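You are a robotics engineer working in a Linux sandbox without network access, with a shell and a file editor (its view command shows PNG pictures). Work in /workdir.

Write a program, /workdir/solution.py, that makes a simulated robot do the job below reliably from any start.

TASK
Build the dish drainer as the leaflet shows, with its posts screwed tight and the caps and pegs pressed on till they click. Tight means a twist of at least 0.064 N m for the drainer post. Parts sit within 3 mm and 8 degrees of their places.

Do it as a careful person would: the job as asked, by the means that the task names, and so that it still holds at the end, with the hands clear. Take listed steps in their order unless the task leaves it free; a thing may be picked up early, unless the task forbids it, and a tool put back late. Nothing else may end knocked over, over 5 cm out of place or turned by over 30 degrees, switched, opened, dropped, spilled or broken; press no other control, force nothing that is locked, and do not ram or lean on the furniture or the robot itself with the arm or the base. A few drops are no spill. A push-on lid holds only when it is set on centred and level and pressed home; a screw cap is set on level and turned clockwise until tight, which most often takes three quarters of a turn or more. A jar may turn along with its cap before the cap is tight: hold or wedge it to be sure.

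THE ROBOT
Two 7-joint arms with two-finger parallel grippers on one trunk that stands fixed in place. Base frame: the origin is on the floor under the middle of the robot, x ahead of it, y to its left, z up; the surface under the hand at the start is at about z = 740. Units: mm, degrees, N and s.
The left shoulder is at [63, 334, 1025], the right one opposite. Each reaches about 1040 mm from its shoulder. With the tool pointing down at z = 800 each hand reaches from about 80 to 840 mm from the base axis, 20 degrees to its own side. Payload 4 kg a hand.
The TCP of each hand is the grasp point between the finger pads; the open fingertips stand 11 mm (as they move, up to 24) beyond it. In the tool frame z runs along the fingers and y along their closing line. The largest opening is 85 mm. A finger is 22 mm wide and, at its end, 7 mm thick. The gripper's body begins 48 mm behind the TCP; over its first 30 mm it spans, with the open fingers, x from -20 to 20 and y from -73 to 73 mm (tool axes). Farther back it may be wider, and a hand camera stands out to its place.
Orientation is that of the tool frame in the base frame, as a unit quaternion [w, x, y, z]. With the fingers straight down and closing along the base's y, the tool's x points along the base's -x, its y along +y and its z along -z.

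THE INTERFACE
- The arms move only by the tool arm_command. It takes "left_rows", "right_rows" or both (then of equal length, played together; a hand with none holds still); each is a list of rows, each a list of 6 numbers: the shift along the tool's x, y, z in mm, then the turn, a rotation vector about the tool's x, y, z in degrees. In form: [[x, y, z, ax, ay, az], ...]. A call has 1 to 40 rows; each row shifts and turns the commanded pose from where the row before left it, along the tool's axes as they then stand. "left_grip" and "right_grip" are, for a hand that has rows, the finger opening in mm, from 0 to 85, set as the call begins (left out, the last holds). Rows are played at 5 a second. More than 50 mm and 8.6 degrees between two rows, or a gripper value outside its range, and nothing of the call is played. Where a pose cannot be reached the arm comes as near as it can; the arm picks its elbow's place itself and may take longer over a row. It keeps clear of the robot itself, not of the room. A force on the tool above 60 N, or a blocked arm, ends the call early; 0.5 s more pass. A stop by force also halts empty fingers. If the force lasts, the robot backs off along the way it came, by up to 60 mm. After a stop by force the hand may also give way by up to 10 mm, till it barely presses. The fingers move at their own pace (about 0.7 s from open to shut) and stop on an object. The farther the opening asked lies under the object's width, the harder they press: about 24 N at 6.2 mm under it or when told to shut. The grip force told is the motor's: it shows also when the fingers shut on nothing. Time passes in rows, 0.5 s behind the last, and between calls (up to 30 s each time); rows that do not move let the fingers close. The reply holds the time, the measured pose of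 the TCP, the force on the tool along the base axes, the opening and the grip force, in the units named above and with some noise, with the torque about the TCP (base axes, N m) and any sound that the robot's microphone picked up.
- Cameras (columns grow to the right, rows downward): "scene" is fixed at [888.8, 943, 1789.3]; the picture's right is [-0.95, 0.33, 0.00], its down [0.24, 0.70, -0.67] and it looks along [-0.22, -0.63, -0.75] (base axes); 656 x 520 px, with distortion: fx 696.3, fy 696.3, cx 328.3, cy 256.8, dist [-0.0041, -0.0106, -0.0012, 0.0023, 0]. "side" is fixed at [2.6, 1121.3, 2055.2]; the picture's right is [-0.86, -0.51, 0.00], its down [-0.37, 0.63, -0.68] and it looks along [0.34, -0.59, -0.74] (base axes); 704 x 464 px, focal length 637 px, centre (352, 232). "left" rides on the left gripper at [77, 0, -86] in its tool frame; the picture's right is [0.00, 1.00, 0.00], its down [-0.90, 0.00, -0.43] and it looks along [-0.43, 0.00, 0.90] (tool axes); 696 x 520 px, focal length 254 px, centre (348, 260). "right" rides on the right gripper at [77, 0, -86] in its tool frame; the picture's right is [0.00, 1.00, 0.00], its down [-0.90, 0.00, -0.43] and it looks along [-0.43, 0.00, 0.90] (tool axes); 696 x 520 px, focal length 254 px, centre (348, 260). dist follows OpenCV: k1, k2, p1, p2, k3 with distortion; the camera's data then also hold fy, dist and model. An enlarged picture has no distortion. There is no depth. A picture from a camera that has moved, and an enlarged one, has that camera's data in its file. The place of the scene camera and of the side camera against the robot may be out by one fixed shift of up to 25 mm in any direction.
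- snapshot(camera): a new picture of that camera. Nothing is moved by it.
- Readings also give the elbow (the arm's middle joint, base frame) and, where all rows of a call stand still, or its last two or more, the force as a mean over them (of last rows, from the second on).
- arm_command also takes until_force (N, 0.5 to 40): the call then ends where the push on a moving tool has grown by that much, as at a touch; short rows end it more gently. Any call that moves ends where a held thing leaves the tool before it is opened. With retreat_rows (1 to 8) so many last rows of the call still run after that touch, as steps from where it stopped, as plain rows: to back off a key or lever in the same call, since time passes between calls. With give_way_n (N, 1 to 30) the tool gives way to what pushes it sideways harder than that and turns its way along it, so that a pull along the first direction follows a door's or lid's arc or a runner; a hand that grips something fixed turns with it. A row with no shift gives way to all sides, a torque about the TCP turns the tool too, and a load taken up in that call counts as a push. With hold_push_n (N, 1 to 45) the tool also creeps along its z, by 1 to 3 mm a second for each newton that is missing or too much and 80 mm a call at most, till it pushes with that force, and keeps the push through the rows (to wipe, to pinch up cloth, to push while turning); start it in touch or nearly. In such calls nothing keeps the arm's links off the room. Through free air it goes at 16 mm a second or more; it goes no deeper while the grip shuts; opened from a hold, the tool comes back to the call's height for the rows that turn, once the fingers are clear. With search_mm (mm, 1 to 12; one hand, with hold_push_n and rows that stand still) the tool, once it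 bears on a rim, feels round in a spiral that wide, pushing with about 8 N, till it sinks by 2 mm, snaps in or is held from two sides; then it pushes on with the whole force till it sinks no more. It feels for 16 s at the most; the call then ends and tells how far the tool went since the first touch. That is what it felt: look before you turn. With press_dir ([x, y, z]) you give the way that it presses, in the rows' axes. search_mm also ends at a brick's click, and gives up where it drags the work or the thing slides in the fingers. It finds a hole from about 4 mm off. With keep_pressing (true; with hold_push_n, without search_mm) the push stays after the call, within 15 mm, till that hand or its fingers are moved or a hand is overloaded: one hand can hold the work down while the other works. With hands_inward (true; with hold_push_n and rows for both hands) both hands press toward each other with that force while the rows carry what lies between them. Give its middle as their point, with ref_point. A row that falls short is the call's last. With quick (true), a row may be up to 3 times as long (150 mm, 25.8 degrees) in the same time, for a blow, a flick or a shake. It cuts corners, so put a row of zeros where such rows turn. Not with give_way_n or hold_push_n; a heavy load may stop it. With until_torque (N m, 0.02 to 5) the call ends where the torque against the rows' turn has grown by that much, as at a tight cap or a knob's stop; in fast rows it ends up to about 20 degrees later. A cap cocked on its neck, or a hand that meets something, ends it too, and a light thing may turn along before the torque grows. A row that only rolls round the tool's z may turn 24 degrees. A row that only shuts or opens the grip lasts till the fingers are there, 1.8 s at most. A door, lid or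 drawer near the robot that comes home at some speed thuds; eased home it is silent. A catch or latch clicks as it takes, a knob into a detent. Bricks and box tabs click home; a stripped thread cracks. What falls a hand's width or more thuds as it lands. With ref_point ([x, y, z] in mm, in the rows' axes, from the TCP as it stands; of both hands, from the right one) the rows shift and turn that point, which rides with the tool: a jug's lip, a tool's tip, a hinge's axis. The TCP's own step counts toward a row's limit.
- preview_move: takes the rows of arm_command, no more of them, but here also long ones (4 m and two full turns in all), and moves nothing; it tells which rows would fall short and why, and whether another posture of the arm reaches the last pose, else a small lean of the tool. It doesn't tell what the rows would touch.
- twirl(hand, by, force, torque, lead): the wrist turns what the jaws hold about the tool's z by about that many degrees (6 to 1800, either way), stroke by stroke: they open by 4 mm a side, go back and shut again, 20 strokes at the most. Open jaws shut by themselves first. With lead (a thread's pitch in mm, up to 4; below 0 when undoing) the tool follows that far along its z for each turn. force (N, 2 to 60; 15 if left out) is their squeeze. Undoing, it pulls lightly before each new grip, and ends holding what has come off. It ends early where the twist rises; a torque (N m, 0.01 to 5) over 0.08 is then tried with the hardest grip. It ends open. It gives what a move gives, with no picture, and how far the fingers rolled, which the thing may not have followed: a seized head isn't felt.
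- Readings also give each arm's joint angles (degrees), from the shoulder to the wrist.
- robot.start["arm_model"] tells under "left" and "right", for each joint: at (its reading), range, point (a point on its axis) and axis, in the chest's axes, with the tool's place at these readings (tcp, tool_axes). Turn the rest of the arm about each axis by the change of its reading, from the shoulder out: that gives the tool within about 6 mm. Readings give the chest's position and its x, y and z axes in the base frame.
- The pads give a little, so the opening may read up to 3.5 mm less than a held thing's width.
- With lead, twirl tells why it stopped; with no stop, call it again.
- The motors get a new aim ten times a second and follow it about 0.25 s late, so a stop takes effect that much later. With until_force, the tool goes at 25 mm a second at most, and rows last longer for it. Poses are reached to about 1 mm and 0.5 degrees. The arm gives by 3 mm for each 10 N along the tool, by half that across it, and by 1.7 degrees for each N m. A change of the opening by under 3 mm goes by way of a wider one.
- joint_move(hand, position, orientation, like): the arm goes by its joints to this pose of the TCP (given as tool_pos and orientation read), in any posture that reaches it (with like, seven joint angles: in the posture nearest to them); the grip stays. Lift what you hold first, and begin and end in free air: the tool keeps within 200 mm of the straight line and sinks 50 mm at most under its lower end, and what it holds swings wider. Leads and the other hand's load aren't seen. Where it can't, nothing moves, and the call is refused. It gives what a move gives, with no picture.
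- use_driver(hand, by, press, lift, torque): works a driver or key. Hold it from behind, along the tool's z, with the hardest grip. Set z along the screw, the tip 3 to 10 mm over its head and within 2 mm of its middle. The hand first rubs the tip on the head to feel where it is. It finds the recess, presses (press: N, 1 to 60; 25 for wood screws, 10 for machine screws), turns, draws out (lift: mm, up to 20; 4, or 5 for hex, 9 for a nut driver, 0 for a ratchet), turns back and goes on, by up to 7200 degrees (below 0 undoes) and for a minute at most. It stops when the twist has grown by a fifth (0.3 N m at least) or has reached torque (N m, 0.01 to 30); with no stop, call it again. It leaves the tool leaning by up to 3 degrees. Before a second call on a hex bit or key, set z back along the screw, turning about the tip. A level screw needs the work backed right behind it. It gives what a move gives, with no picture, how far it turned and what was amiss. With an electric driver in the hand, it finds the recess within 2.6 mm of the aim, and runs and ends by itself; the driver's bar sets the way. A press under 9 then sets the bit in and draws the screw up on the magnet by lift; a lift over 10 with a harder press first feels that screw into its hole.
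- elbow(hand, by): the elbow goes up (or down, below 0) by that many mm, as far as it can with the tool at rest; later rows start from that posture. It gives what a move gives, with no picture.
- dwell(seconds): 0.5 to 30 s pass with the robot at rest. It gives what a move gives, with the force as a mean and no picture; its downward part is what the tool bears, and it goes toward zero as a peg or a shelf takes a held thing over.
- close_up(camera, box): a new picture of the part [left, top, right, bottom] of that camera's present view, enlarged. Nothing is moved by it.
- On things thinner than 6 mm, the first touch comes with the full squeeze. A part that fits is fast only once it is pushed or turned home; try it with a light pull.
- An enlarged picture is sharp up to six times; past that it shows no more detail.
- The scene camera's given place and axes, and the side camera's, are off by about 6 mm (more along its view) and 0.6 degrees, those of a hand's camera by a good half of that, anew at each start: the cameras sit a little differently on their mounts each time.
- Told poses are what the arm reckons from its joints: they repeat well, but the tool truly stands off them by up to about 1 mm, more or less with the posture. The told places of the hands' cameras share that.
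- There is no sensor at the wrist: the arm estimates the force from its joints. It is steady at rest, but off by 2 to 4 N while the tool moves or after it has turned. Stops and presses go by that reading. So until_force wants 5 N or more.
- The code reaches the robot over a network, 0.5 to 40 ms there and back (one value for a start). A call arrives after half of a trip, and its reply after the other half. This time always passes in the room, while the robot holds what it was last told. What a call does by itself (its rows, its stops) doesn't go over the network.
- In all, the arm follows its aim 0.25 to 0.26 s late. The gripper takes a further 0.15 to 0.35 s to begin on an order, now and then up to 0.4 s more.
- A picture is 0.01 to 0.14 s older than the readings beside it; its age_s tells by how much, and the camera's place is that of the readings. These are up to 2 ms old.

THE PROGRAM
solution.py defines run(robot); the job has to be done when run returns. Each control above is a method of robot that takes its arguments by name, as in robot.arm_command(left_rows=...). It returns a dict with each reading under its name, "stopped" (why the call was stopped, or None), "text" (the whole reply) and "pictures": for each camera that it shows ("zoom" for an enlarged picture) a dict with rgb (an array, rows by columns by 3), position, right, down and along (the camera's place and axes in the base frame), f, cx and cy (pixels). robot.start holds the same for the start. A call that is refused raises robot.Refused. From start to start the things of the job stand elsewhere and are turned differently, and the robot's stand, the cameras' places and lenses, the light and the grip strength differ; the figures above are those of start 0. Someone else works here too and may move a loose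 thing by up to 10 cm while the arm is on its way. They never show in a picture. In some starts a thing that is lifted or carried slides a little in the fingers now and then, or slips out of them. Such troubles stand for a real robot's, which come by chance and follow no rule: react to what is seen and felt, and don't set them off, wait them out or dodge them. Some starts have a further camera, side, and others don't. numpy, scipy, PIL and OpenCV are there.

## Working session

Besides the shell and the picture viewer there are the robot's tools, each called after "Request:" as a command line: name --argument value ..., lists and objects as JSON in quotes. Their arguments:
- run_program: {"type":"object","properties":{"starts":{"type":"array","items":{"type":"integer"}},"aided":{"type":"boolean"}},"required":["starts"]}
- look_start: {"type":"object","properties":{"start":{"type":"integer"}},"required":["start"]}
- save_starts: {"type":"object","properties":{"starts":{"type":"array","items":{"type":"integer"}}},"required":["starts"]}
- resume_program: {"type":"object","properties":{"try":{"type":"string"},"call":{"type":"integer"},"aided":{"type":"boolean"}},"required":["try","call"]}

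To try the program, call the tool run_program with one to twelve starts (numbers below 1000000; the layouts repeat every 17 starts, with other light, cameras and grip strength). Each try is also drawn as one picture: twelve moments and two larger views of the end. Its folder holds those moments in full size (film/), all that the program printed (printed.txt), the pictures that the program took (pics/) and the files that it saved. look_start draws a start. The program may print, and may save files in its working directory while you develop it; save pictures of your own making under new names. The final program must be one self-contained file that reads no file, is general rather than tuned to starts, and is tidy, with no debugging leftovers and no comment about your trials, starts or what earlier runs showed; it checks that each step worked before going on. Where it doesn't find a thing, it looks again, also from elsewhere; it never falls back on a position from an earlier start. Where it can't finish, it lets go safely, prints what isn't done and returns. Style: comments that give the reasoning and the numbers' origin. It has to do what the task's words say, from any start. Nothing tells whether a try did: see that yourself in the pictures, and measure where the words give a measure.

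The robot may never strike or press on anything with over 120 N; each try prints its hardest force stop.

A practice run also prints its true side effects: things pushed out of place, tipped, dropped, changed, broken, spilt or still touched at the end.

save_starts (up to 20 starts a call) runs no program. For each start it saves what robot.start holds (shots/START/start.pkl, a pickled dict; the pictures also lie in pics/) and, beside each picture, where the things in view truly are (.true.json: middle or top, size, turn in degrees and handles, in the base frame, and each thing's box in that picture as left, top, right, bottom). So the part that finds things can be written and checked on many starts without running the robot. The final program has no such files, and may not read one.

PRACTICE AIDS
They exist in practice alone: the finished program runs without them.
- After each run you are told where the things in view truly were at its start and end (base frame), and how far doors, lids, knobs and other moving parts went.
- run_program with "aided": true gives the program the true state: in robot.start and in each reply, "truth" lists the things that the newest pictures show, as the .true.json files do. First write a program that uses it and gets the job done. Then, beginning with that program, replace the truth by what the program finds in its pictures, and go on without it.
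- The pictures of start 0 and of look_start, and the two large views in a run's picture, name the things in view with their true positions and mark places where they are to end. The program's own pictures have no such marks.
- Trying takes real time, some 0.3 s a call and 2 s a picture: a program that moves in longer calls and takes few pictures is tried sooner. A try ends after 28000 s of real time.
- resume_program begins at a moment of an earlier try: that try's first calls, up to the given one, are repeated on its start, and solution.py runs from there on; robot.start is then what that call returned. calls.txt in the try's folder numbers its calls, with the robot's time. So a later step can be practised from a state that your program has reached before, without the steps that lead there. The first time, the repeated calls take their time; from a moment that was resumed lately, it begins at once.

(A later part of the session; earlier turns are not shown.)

```bash
cd /workdir; cat src/c_plan.py
```

```text
# ---------------------------------------------------------------------------- reach

# From the robot's arm model: shoulders, upper arm, forearm, and from the wrist to the TCP.
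SIDE, OTHER = {"left": 1, "right": -1}, {"left": "right", "right": "left"}
SHOULDER = {hand: np.array([60, 330 * SIDE[hand], 1025.0]) for hand in HANDS}
UPPER_ARM, FOREARM, WRIST = 420.8, 314.4, 309.5
LONGEST = UPPER_ARM + FOREARM - 13
DOWN = pose(turn=(0, 180, 0))
PARKED = {hand: pose((350, 450 * SIDE[hand], 1020)) @ spin(180) @ DOWN for hand in HANDS}
# The spot on the table that both hands reach best.
MIDDLE = np.array([450, 0])
# The hands' middle lines keep this far apart, as each one's camera stands out 100 mm.
ARM_GAP = 215
Posture = namedtuple("Posture", "reach twist bend roll")


def wrist_of(tools):
    return tools[..., :3, 3] - WRIST * tools[..., :3, 2]


def posture(hand, tools):
    """The wrist's distance from the shoulder, and joints 5, 6 and 7, with the elbow up."""
    arm = wrist_of(tools) - SHOULDER[hand]
    reach = norm(arm)
    corner = (FOREARM ** 2 + reach ** 2 - UPPER_ARM ** 2) / (2 * FOREARM * reach)
    slope = np.degrees(np.arccos(arm[..., 2] / reach) + np.arccos(np.clip(corner, -1, 1)))
    forearm = (spin(np.degrees(np.arctan2(arm[..., 1], arm[..., 0])))
               @ pose(turn=np.multiply.outer(slope, (0, 1, 0))))
    M = np.swapaxes(forearm[..., :3, :3], -1, -2) @ tools[..., :3, :3]
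    return Posture(reach, np.degrees(np.arctan2(M[..., 1, 2], M[..., 0, 2])),
                   np.degrees(np.arccos(np.clip(M[..., 2, 2], -1, 1))),
                   SIDE[hand] * np.degrees(np.arctan2(-M[..., 2, 1], M[..., 2, 0])))


def high_elbow(hand, tools):
    """Where the elbow is when it stands as high as it can."""
    arm = wrist_of(tools) - SHOULDER[hand]
    reach = norm(arm)[..., None]
    along = np.minimum((UPPER_ARM ** 2 - FOREARM ** 2 + reach ** 2) / (2 * reach), UPPER_ARM)
    across = UP - arm * arm[..., 2:] / reach ** 2
    return (SHOULDER[hand] + along * arm / reach
            + np.sqrt(UPPER_ARM ** 2 - along ** 2) * across / norm(across)[..., None])


def arm_gap(hand, tools, other_tool):
    """For each pose, the distance between the middle lines of the two arms.

    An upper arm has no camera and swings less than the rest, so it may come 50 mm nearer."""
    def line(side, poses):
        joints = poses[..., :3, 3], wrist_of(poses), high_elbow(side, poses), SHOULDER[side]
        return np.stack([a + (b - a) * t for a, b in zip(joints, joints[1:])
                         for t in (0, 0.25, 0.5, 0.75)], -2)
    gaps = cdist(line(hand, tools).reshape(-1, 3), line(OTHER[hand], other_tool))
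    slim = 50 * (np.arange(12) > 8)
    return (gaps.reshape(len(tools), 12, 12) + slim + slim[:, None]).min((1, 2))


def strain(hand, tools, slack=0):
    """A cost for these poses, roughly in seconds.

    It is infinite where a joint nears its end, where the other arm stands when parked, and
    where the hand lies so flat that the forearm comes down to the things on the table.
    `slack` widens these limits, in mm or degrees."""
    reach, twist, bend, roll = posture(hand, tools)
    tilt = 180 - lean_of(tools)
    excess = np.max([300 - reach, reach - LONGEST, np.abs(twist) - 95, 18 - bend, bend - 112,
                     np.abs(roll) - 160, 150 - wrist_of(tools)[:, 0], tilt - 57,
                     ARM_GAP - arm_gap(hand, tools, PARKED[OTHER[hand]])], 0)
    cost = (np.maximum(reach - 690, 0) / 10 + np.maximum(np.abs(roll) - 90, 0) / 25
            + (tilt / 20) ** 2)
    return np.where(excess < slack, cost, np.inf)


def effort(hand, start, tools):
    """Roughly the seconds that the way from one pose to others takes."""
    return (norm(tools[..., :3, 3] - start[..., :3, 3]) / 300
            + np.abs(posture(hand, tools).roll - posture(hand, start).roll) / 70)


def tilt_and_yaw(tool):
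    axis = np.cross(-UP, tool[:3, 2])
    tilt = axis / (norm(axis) + 1e-9) * (180 - lean_of(tool))
    return tilt, yaw_of(pose(turn=-tilt) @ tool @ DOWN)


def way_between(hand, start, goal, roll):
    """Poses from start to goal, turning the way round that keeps joint 7 in its range.

    The wrist goes in a straight line, so it stays in reach. `roll` is joint 7's reading.
    """
    (tilt, yaw), (end_tilt, end_yaw) = tilt_and_yaw(start), tilt_and_yaw(goal)
    ways = []
    for turn in wrapped(end_yaw - yaw) + np.array([0, 360, -360]):
        steps = max(norm(goal[:3, 3] - start[:3, 3]) / 8, abs(turn) / 3, norm(end_tilt - tilt) / 2)
        t = np.linspace(0, 1, int(steps) + 2)[:, None]
        way = pose(turn=tilt + t * (end_tilt - tilt)) @ spin(yaw + t[:, 0] * turn) @ DOWN
        way[:, :3, 3] = (1 - t) * wrist_of(start) + t * wrist_of(goal) + WRIST * way[:, :3, 2]
        # With the wrist nearly straight, joints 5 and 7 swing fast, but their sum does not.
        _, twists, _, rolls = posture(hand, way)
        rolls = np.unwrap(rolls + SIDE[hand] * twists, period=360) - SIDE[hand] * twists
        last = rolls[-1] + 360 * round((roll - rolls[0]) / 360)
        ways.append((max(abs(last), 170), len(ways), way))
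    return min(ways)[2]


# ---------------------------------------------------------------------------- room

def surface_points(pieces, spacing):
    points = []
    for piece in pieces:
        for corners in piece[ConvexHull(piece).simplices]:
            n = int(norm(corners - np.roll(corners, 1, 0)).max() / spacing * 1.5) + 1
            shares = [(i, j, n - i - j) for i in range(n + 1) for j in range(n + 1 - i)]
            points.append(np.array(shares) / n @ corners)
    points = np.concatenate(pieces + points)
    return points[np.unique(np.rint(points / spacing), axis=0, return_index=True)[1]]


@functools.lru_cache(None)
def gripper_points(opening):
    fingers, body = gripper_pieces(opening)
    return surface_points(fingers, 4), surface_points(body + CAMERA_PIECES, 14)


@functools.lru_cache(None)
def shape_points(shape):
    return surface_points(shape.solids, 5)


def draw_heights(heights, shape, T):
    """Raises the height map to the top of this thing, 1 mm wider all round."""
    for piece, faces in zip(shape.solids, shape.faces):
        world = moved(T, piece)
        (i0, i1), (j0, j1) = cell_of([world.min(0) - CELL, world.max(0) + CELL])
        x, y = np.meshgrid(np.arange(i0, i1 + 1), np.arange(j0, j1 + 1), indexing="ij")
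        normals = faces[:, :3] @ T[:3, :3].T
        offsets = faces[:, 3] - normals @ T[:3, 3] - norm(normals[:, :2])
        upward = np.where(np.abs(normals[:, 2]) < 1e-4, 1e-4, normals[:, 2])
        levels = -((np.dstack([x, y]) * CELL + CORNER) @ normals[:, :2].T + offsets) / upward
        top = np.minimum(levels[..., upward > 0].min(2), world[:, 2].max())
        inside = top >= levels[..., upward < 0].max(2) - 0.5
        patch = heights[i0:i1 + 1, j0:j1 + 1]
        patch[inside] = np.maximum(patch, top)[inside]


class Terrain:
    """How high things stand on the table. All moves near things are vertical, so a pose
    that lies above this map can also be reached from above."""

    def __init__(self, ground, things):
        self.heights = ground.copy()
        for shape, T in things:
            draw_heights(self.heights, shape, T)
        self.maps = {0: self.heights}

    def clearance(self, poses, points, margin=0):
        """How far the points stay above all that stands within the margin of them."""
        if margin not in self.maps:
            self.maps[margin] = widened(self.heights, margin)
        world = moved(poses, points)
        return (world[..., 2] - self.maps[margin][cell_of(world)]).min(-1)

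    def hand_clearance(self, tools, opening, margin=0):
        """The same for a hand; its body is known less well than its fingers and gets 8 mm more."""
        fingers, body = gripper_points(round(opening))
        return np.minimum(self.clearance(tools, fingers, margin),
                          self.clearance(tools, body, margin + 8) - 4)


def detour(hand, way, load, traps):
    """The way, bent so that the load passes over the traps as little as it can.

    The bend is a sum of five waves, found by ever finer random draws."""
    hazard = 0.1 + cv2.GaussianBlur(widened(traps.astype(np.float32), 14), (0, 0), 20 / CELL)
    orders = np.arange(1, 6)
    waves = np.sin(np.pi * np.outer(np.linspace(0, 1, len(way)), orders)) / orders
    track = moved(way, load[np.linspace(0, len(load) - 1, 12).astype(int)])
    best, draw = 0, np.random.default_rng(0).normal(size=(250, 5, 3)) * (1, 1, 0)
    draw[0] = 0
    for spread in (80, 50, 30, 15):
        trials = best + spread * draw
        shifts = waves @ trials
        lengths = norm(np.diff(way[:, :3, 3] + shifts, axis=1))
        risks = hazard[cell_of(track + shifts[:, :, None])].mean(2)[:, 1:]
        tools = (pose(shifts[:, ::5]) @ way[::5]).reshape(-1, 4, 4)
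        strained = np.isinf(strain(hand, tools, 3)).reshape(len(trials), -1)
        best = trials[np.argmin((lengths * risks).sum(1) + 100 * strained.sum(1))]
    return pose(waves @ best) @ way


def flight(hand, way, terrain, opening, load):
    """The way, with the hand 18 mm or more above the terrain. It is drawn inward where it grazes
    a wall, and where the height takes it out of reach.

    An empty hand flies over one hill. A load, given by its points in the tool frame, keeps low
    so as to land softly if it slips, but high enough to fall clear of the fingers."""
    way, planned = way.copy(), way[:, 2, 3].copy()
    for _ in range(12):
        walled = terrain.hand_clearance(way, opening, 18) < -WALL / 2
        if not walled.any():
            break
        way[walled, :2, 3] += 0.02 * (MIDDLE - way[walled, :2, 3])
    for _ in range(3):
        lack = 18 - terrain.hand_clearance(way, opening, 14)
        if load is None:
            z = np.maximum(way[:, 2, 3] + lack, planned)
            z = np.minimum(np.maximum.accumulate(z), np.maximum.accumulate(z[::-1])[::-1])
        else:
            tips = moved(way, [(0, 0, finger_reach(opening))])[:, 0, 2]
            fall = np.clip(moved(way, load)[..., 2].max(1) - tips + 4, 24, 45)
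            z = way[:, 2, 3] + np.maximum(lack, fall - terrain.clearance(way, load, 14))
            z[[0, -1]] = np.maximum(z, planned)[[0, -1]]
            z = grey_closing(maximum_filter1d(z, 5), 9)
        way[:, 2, 3] = z
        arm = wrist_of(way) - SHOULDER[hand]
        level = np.sqrt(np.maximum((LONGEST + 3) ** 2 - arm[:, 2] ** 2, 300 ** 2))
        way[:, :2, 3] -= arm[:, :2] * np.maximum(1 - level / norm(arm[:, :2]), 0)[:, None]
    return way


# ---------------------------------------------------------------------------- grips

Grip = namedtuple("Grip", "tool width cost")
Grasp = namedtuple("Grasp", "least hand grip gap starts costs")
Move = namedtuple("Move", "cost hand grip gap pick goal")
ROUND, EITHER_WAY = np.arange(0, 360, 15.0), np.array([0, 180.0])
SLANTS = (0, 10, -10, 20, -20, 30, -30, 40, -40)
CROSSWISE = (35, -35, 45, -45, 55, -55, 70, -70, 90, -90, 135, -135)


def grip(point, width, depth, slant=0, offset=0, facing=0, cost=0):
    """The tool's pose on a part. The fingertips go `depth` beyond the point, which lies
    `offset` from the pads' middle; the tool slants about its closing line."""
    tool = (pose(point) @ spin(facing) @ pose(turn=(0, slant, 0)) @ DOWN
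            @ pose((-offset, 0, depth - finger_reach(width))))
    return Grip(tool, width, cost)


def corner_grips(points, width, depths, offsets=(0, -3, 3, -6, 6), facings=(0,)):
    """Grips for a part that lies on its side, where only a corner of the pads has room."""
    return [grip(point, width, depth, slant, offset, facing, 8 - depth / 2 + abs(offset) / 4)
            for point in points for depth in depths for slant in CROSSWISE
            for offset in offsets for facing in facings]


def gap_grips(length, depths):
    """Grips from end to end, or aslant of that, which get a short lying part out of a gap."""
    lying = pose((0, 0, length / 2), (0, 90, 0))
    return [Grip(lying @ spin(90 + skew) @ grip((0, 0, 0), length, depth).tool, length,
                 12 - depth / 2 + abs(skew) / 5)
            for depth in depths for skew in (0, 22, -22, 45, -45, 68, -68)]


def corner_drop(slant):
    """How much lower than its middle a slanted fingertip reaches."""
    return 11 * abs(np.sin(np.radians(slant)))


# For each kind: its grips, and the turns about its z that leave it the same.
GRIPS = {
    HOOP: ([grip((0, 0, 78.5), 6, 14, slant) for slant in SLANTS]
           + corner_grips([(45, 0, 52)], 6, (8, 2), (0, -9, 9), (90, -90)), EITHER_WAY),
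    POST: ([grip((0, 0, 102), 14, 15, slant) for slant in SLANTS]
           + corner_grips([(0, 0, 80)], 14, (5.5, 2)), ROUND),
    SHELF: ([grip((62.5, 0, 22), 3, 15.5 - corner_drop(slant), slant, 0, facing)
             for slant in SLANTS[:7] for facing in (90, -90)], EITHER_WAY),
    CAP: ([grip((0, 0, 10), 19, depth - corner_drop(slant), slant, cost=7 - depth)
           for slant in SLANTS for depth in (7, 4)]
          + corner_grips([(0, 0, 10), (0, 0, 13)], 19, (7, 5, 3)) + gap_grips(21.5, (7, 4)), ROUND),
    PEG: ([grip((0, 0, 48), 12, 15, slant) for slant in SLANTS]
          + corner_grips([(0, 0, 38)], 12, (5.5, 2)), ROUND),
    CUP: ([grip((0, 0, 76), 54, 9 - corner_drop(slant) / 2, slant) for slant in SLANTS]
          + [grip((0, 0, 48), 52, 12, slant, cost=4) for slant in CROSSWISE], ROUND),
}


def rod_grips(spots, width, depths, turns=ROUND):
    """For each depth, a stack of grips at any slant round these spots, whose z is a rod's axis."""
    slants = pose(turn=[(0, side * slant, 0) for side in (-1, 1) for slant in range(10, 180, 20)])
    return [Grip(combined(spots, spin(turns), slants, grip((0, 0, 0), width, depth).tool), width,
                 8 - depth / 2) for depth in depths]


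def stacked(shape):
    grips, turns = GRIPS[shape]
    return [each._replace(tool=spin(turns) @ each.tool) for each in grips]


# Grips that need only lift a part out from where it has fallen, each a stack of poses.
RESCUE_GRIPS = {
    HOOP: rod_grips(np.r_[pose([(x, 0, z) for x in (-45, 45) for z in range(8, 65, 14)]),
                          pose([(x, 0, 78.5) for x in range(-26, 27, 13)], (0, 90, 0))],
                    6, (10, 5, 2.8, 1.5)),
    POST: rod_grips(pose(on_axis(*range(12, 101, 11))), 14, (12, 6, 3, 1.5)),
    SHELF: rod_grips(pose(block((-62.5, 62.5), range(-50, 51, 25), (22,)), (90, 0, 0)),
                     3, (12, 7), np.array([90, -90])),
    CAP: (stacked(CAP) + rod_grips(pose(on_axis(10)), 19, (8, 5, 3, 1.5))
          + rod_grips(pose(on_axis(10.8), (0, 90, 0)), 21.5, (7, 4, 2))),
    PEG: rod_grips(pose(on_axis(26, 35, 44, 53, 62)), 12, (12, 6, 3, 1.5)),
    CUP: stacked(CUP) + rod_grips(pose(on_axis(25, 40, 76)), 53, (14, 7)),
}
# How much wider than the part the fingers open to take it, each with its cost (the narrow gap is
# for where room is short), and to let it go.
TAKE_GAPS, LEAVE_GAP = {20: 0, 8: 3}, 14
# Limits for the slope of the fingers' closing line, as sines: 17, 33 and 55 degrees.
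LEVEL, SLOPING, STEEP = 0.3, 0.55, 0.82


def upright_frame(shape, T):
    """For a round part, the same pose with its y axis level: the fingers close along it."""
    if len(GRIPS[shape][1]) == 2:
        return T
    return T @ spin(np.degrees(np.arctan2(T[2, 1], T[2, 0])))


def pose_costs(hand, tools, width, gap, rise, terrain, floor, slack, askew):
    """The cost of holding a part at these poses and of rising from there; infinite if it can't.

    `floor` is the least room that the fingertips need under them, and `askew` the sine of the
    steepest slope of their closing line."""
    slope = np.abs(tools[:, 2, 1])
    cost = np.where((slope < askew) & (tools[:, 2, 2] < -0.5), 20 * slope ** 2, np.inf)
    able = np.isfinite(cost)
    if able.any():
        cost[able] += sum(strain(hand, raised(tools[able], z), slack) for z in (0, rise)) / 2
    for opening in (min(width + gap, 85), width):
        able = np.isfinite(cost)
        if able.any():
            room = terrain.hand_clearance(tools[able], opening)
            snug = terrain.hand_clearance(tools[able], opening, 4) < floor
            cost[able] += np.where(room < floor - slack, np.inf, 2.0 * snug)
    return cost


def place_costs(hand, places, width, terrain, entry, slack=0):
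    """`entry` is how deep the part goes into its seat, or 0 on the table. A part in a seat
    may be let go before it is home, so there the fingers may lack some room."""
    floor, askew = (-3, LEVEL) if entry else (0.5, STEEP)
    rise = max(entry + 25, 40)
    return pose_costs(hand, places, width, LEAVE_GAP, rise, terrain, floor, slack, askew)


def plan_place(hand, tool, shape, held, width, goals, terrain, entry):
    """The best pose of the tool that brings a held part to one of the goals, or None.

    The part never sits in the fingers quite as planned, so the limits are a little wider."""
    places = np.concatenate([goal @ spin(GRIPS[shape][1]) for goal in goals]) @ inverse(held)
    costs = place_costs(hand, places, width, terrain, entry, 3) + 3 * effort(hand, tool, places)
    return places[costs.argmin()] if np.isfinite(costs.min()) else None


def pick_costs(hand, picks, width, gap, terrain, failed, askew):
    """The fingertips may just touch the table. Poses like those that have failed cost more."""
    costs = TAKE_GAPS[gap] + pose_costs(hand, picks, width, gap, 70, terrain, -0.1, 0, askew)
    for old in failed:
        distance, angle = apart(picks, old.pick)
        costs += 6 * (old.hand == hand) * (distance < 15) * (angle < 18)
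    return costs


def grasps(shape, start, terrain, failed=()):
    """The ways to take a part at this pose, those by the surest grips first.

    Each holds the tool's poses round the part, and their costs."""
    grips, turns = GRIPS[shape]
    starts = upright_frame(shape, start) @ spin(turns)
    options = [(each.cost + TAKE_GAPS[gap], each, gap) for each in grips for gap in TAKE_GAPS]
    for (least, each, gap), hand in itertools.product(sorted(options, key=lambda o: o[0]), HANDS):
        picks = starts @ each.tool
        askew = SLOPING if shape in (HOOP, SHELF) else LEVEL
        costs = each.cost + pick_costs(hand, picks, each.width, gap, terrain, failed, askew)
        if np.isfinite(costs.min()):
            yield Grasp(least, hand, each, gap, starts, costs)


def plan_move(shape, options, goal, terrain, tools, entry):
    """The cheapest of these grasps that also sets the part on the goal, or None.

    `tools` are the hands' present poses."""
    best = None
    for least, hand, each, gap, starts, costs in options:
        if best and least > best.cost:
            break
        picks, places = starts @ each.tool, goal @ spin(GRIPS[shape][1]) @ each.tool
        onward = (place_costs(hand, places, each.width, terrain, entry)
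                  + effort(hand, picks[:, None], places))
        costs = costs + effort(hand, tools[hand], picks) + onward.min(1)
        if costs.min() < (best.cost if best else np.inf):
            best = Move(costs.min(), hand, each, gap, picks[costs.argmin()], goal)
    return best


def plan_rescue(shape, start, terrain, failed):
    """A move with no goal, by the best grasp there is on a part that lies awkwardly, or None."""
    best = None
    for each, gap, hand in itertools.product(RESCUE_GRIPS[shape], TAKE_GAPS, HANDS):
        picks = upright_frame(shape, start) @ each.tool
        # A part that is held far from its middle may swing round between the pads.
        tips = moved(picks, [(0, 0, finger_reach(each.width))])[:, 0]
        costs = (each.cost + norm(tips - shape.centre(start)) / 20
                 + pick_costs(hand, picks, each.width, gap, terrain, failed, STEEP))
        if costs.min() < (best.cost if best else np.inf):
            best = Move(costs.min(), hand, each, gap, picks[costs.argmin()], None)
    return best


# Shut fingers with their tips just off the ground, behind a point that is to go along x.
PUSHERS = combined(pose([(-18, y, z) for z in (2, 5) for y in (0, 4, -4, 8, -8, 11, -11)]),
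                   spin(np.arange(0, 360, 90)),
                   np.array([grip(UP * corner_drop(slant), 0, 0, slant).tool for slant in SLANTS]))


def best_push(shape, start, terrain, crowded, table):
    """For a part that lies too close by a wall for any grip: the hand, its pose and the shift
    of the push that gains the part most room, or None. Only `crowded` has the part in it."""
    points, cores = moved(start, shape_points(shape)), moved(start, shape.cores)
    floor, lengths = points[:, 2].min(), np.arange(0, 211, 7.0)
    # The room to spare for the fingertips, the fingers and the body, which may also lean away.
    tips, fingers, body = (distance_to(terrain.heights > floor + z) for z in (4, 11, 60))
    room = np.min([tips - 20, fingers - 27, (body - 80) / 3, distance_to(1 - table) - 80], 0)
    gains = np.minimum(room, 8) - room[cell_of(cores)].max()
    best = (-2, None)
    for yaw in np.degrees(np.arctan2(*start[1::-1, 2])) + np.arange(0, 360, 5):
        ahead = spin(yaw)[:3, 0]
        shifts = pose(np.outer(lengths, ahead))
        worths = gains[cell_of(moved(shifts, cores))].max(1) - lengths / 40
        worths[np.minimum.accumulate(terrain.clearance(shifts, cores)) < 2] = -np.inf
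        rear = points[points @ ahead < (points @ ahead).min() + 3].mean(0)
        tools = pose((*rear[:2], floor)) @ spin(yaw) @ PUSHERS
        for step in range(worths.argmax() + 1 if worths.max() > best[0] else 0):
            ground = terrain if step else crowded
            tools = tools[ground.hand_clearance(shifts[step] @ tools, 0) > 0]
            if not len(tools):
                break
            for hand in HANDS if step > 2 and worths[step] > best[0] else ():
                costs = (strain(hand, tools) + strain(hand, shifts[step] @ tools)) / 8
                if worths[step] - costs.min() > best[0]:
                    best = worths[step] - costs.min(), (hand, tools[costs.argmin()], shifts[step])
    return best[1]


# Grips on the tray's rim, which is 5 mm thick and stands 8 mm above the tray's floor. The hand
# may have to lean away from the hoops.
RIM_GRIPS = combined(
    np.r_[pose(block(range(-140, 141, 20), (-107.5, 107.5), (20,))),
          pose(block((-157.5, 157.5), range(-60, 61, 20), (20,)), 90 * UP)],
    pose(turn=[(lean, 0, 0) for lean in (0, 10, -10, 20, -20)]), spin(EITHER_WAY),
    np.array([grip((0, 0, 0), 5, 7 - corner_drop(slant), slant).tool for slant in SLANTS[:5]]))
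RIM_OPENING = 19


def best_pull(base, cores, terrain, crowded):
    """For a part with these cores that lies too close beside the drainer: the hand, its pose on
    the rim and the shift that takes the drainer away, or None. Only `crowded` has the drainer."""
    lengths = np.arange(0, 91, 6.0)
    shifts = pose(np.multiply.outer(lengths, spin(np.arange(0, 360, 5))[:, :3, 0]))
    rim = moved(raised(base, 3), surface_points(TRAY_WALLS, 8))
    free = np.minimum.accumulate(terrain.clearance(shifts, rim, 4) > 0)
    beside = np.abs(moved(inverse(shifts @ base), cores)[..., :2]) - (160, 110)
    # At 95 mm from the tray, even the hand's body has room beside the shelf.
    gaps = np.minimum(norm(np.maximum(beside, 0)).min(-1), 95)
    worths = free * (gaps - gaps[0] - lengths[:, None] / 4) * (gaps[0] > 0)
    shift, tools = shifts.reshape(-1, 4, 4)[worths.argmax()], base @ RIM_GRIPS
    clear = np.minimum(crowded.hand_clearance(tools, RIM_OPENING),
                       terrain.hand_clearance(shift @ tools, RIM_OPENING)) > 0
    # A pull that passes the drainer's middle by far would twist it out of the pads.
    lever = np.abs(np.cross(tools[:, :3, 3] - base[:3, 3], shift[:3, 3])[:, 2]) / 2000
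    costs = np.where(clear, [strain(hand, tools) + strain(hand, shift @ tools) + lever
                             for hand in HANDS], np.inf)
    side, best = np.unravel_index(costs.argmin(), costs.shape)
    able = worths.max() > 12 and np.isfinite(costs.min())
    return (HANDS[side], tools[best], shift) if able else None


def plan_stroke(post, terrain, first_hand):
    """The hand, and its poses 10 degrees apart, for the best clockwise stroke on a post.

    Where no hand reaches the post from straight above, a slanted one goes round like a crank."""
    best = (0, None, None)
    for hand, each in itertools.product(HANDS, GRIPS[POST][0][:len(SLANTS)]):
        tools = post @ spin(-10.0 * np.arange(36)) @ each.tool
        costs = strain(hand, tools)
        able = np.isfinite(costs) & (terrain.hand_clearance(tools, 14 + LEAVE_GAP, 6) > 5)
        slant = 180 - lean_of(tools[0])
        for first, count in itertools.product(range(36), range(5, 24)):
            steps = (first + np.arange(count)) % 36
            if able[steps].all() and np.abs(np.diff(posture(hand, tools[steps]).roll)).max() < 40:
                worth = (count * (3 if slant < 3 else 1) * (1.2 if hand == first_hand else 1)
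                         / (1 + 0.1 * costs[steps].max()))
                if worth > best[0]:
                    best = (worth, hand, tools[steps])
    return best[1:]


def viewpoints(hand, target, distance):
    """Tool poses that show the target clear of the fingers, and their lines of sight."""
    tilts = pose(turn=[(0, 0, 0), (0, 18, 0), (0, -18, 0), (18, 0, 0), (-18, 0, 0),
                       (0, 36, 0), (0, -36, 0), (36, 0, 0), (-36, 0, 0)])
    rays = np.array([(-x, y, 1) for x in (0, 0.35, 0.75) for y in (0, -0.35, 0.35)
                     if x < 0.7 or y == 0])
    tools = (spin(ROUND)[:, None] @ DOWN @ tilts).reshape(-1, 4, 4)
    sights = moved(tools, rays / norm(rays)[:, None])
    places = target - distance * sights - moved(tools, [CAMERA[:3, 3]])
    tools = (pose(places) @ tools[:, None]).reshape(-1, 4, 4)
    able = np.isfinite(strain(hand, tools))
    return tools[able], sights.reshape(-1, 3)[able]
```

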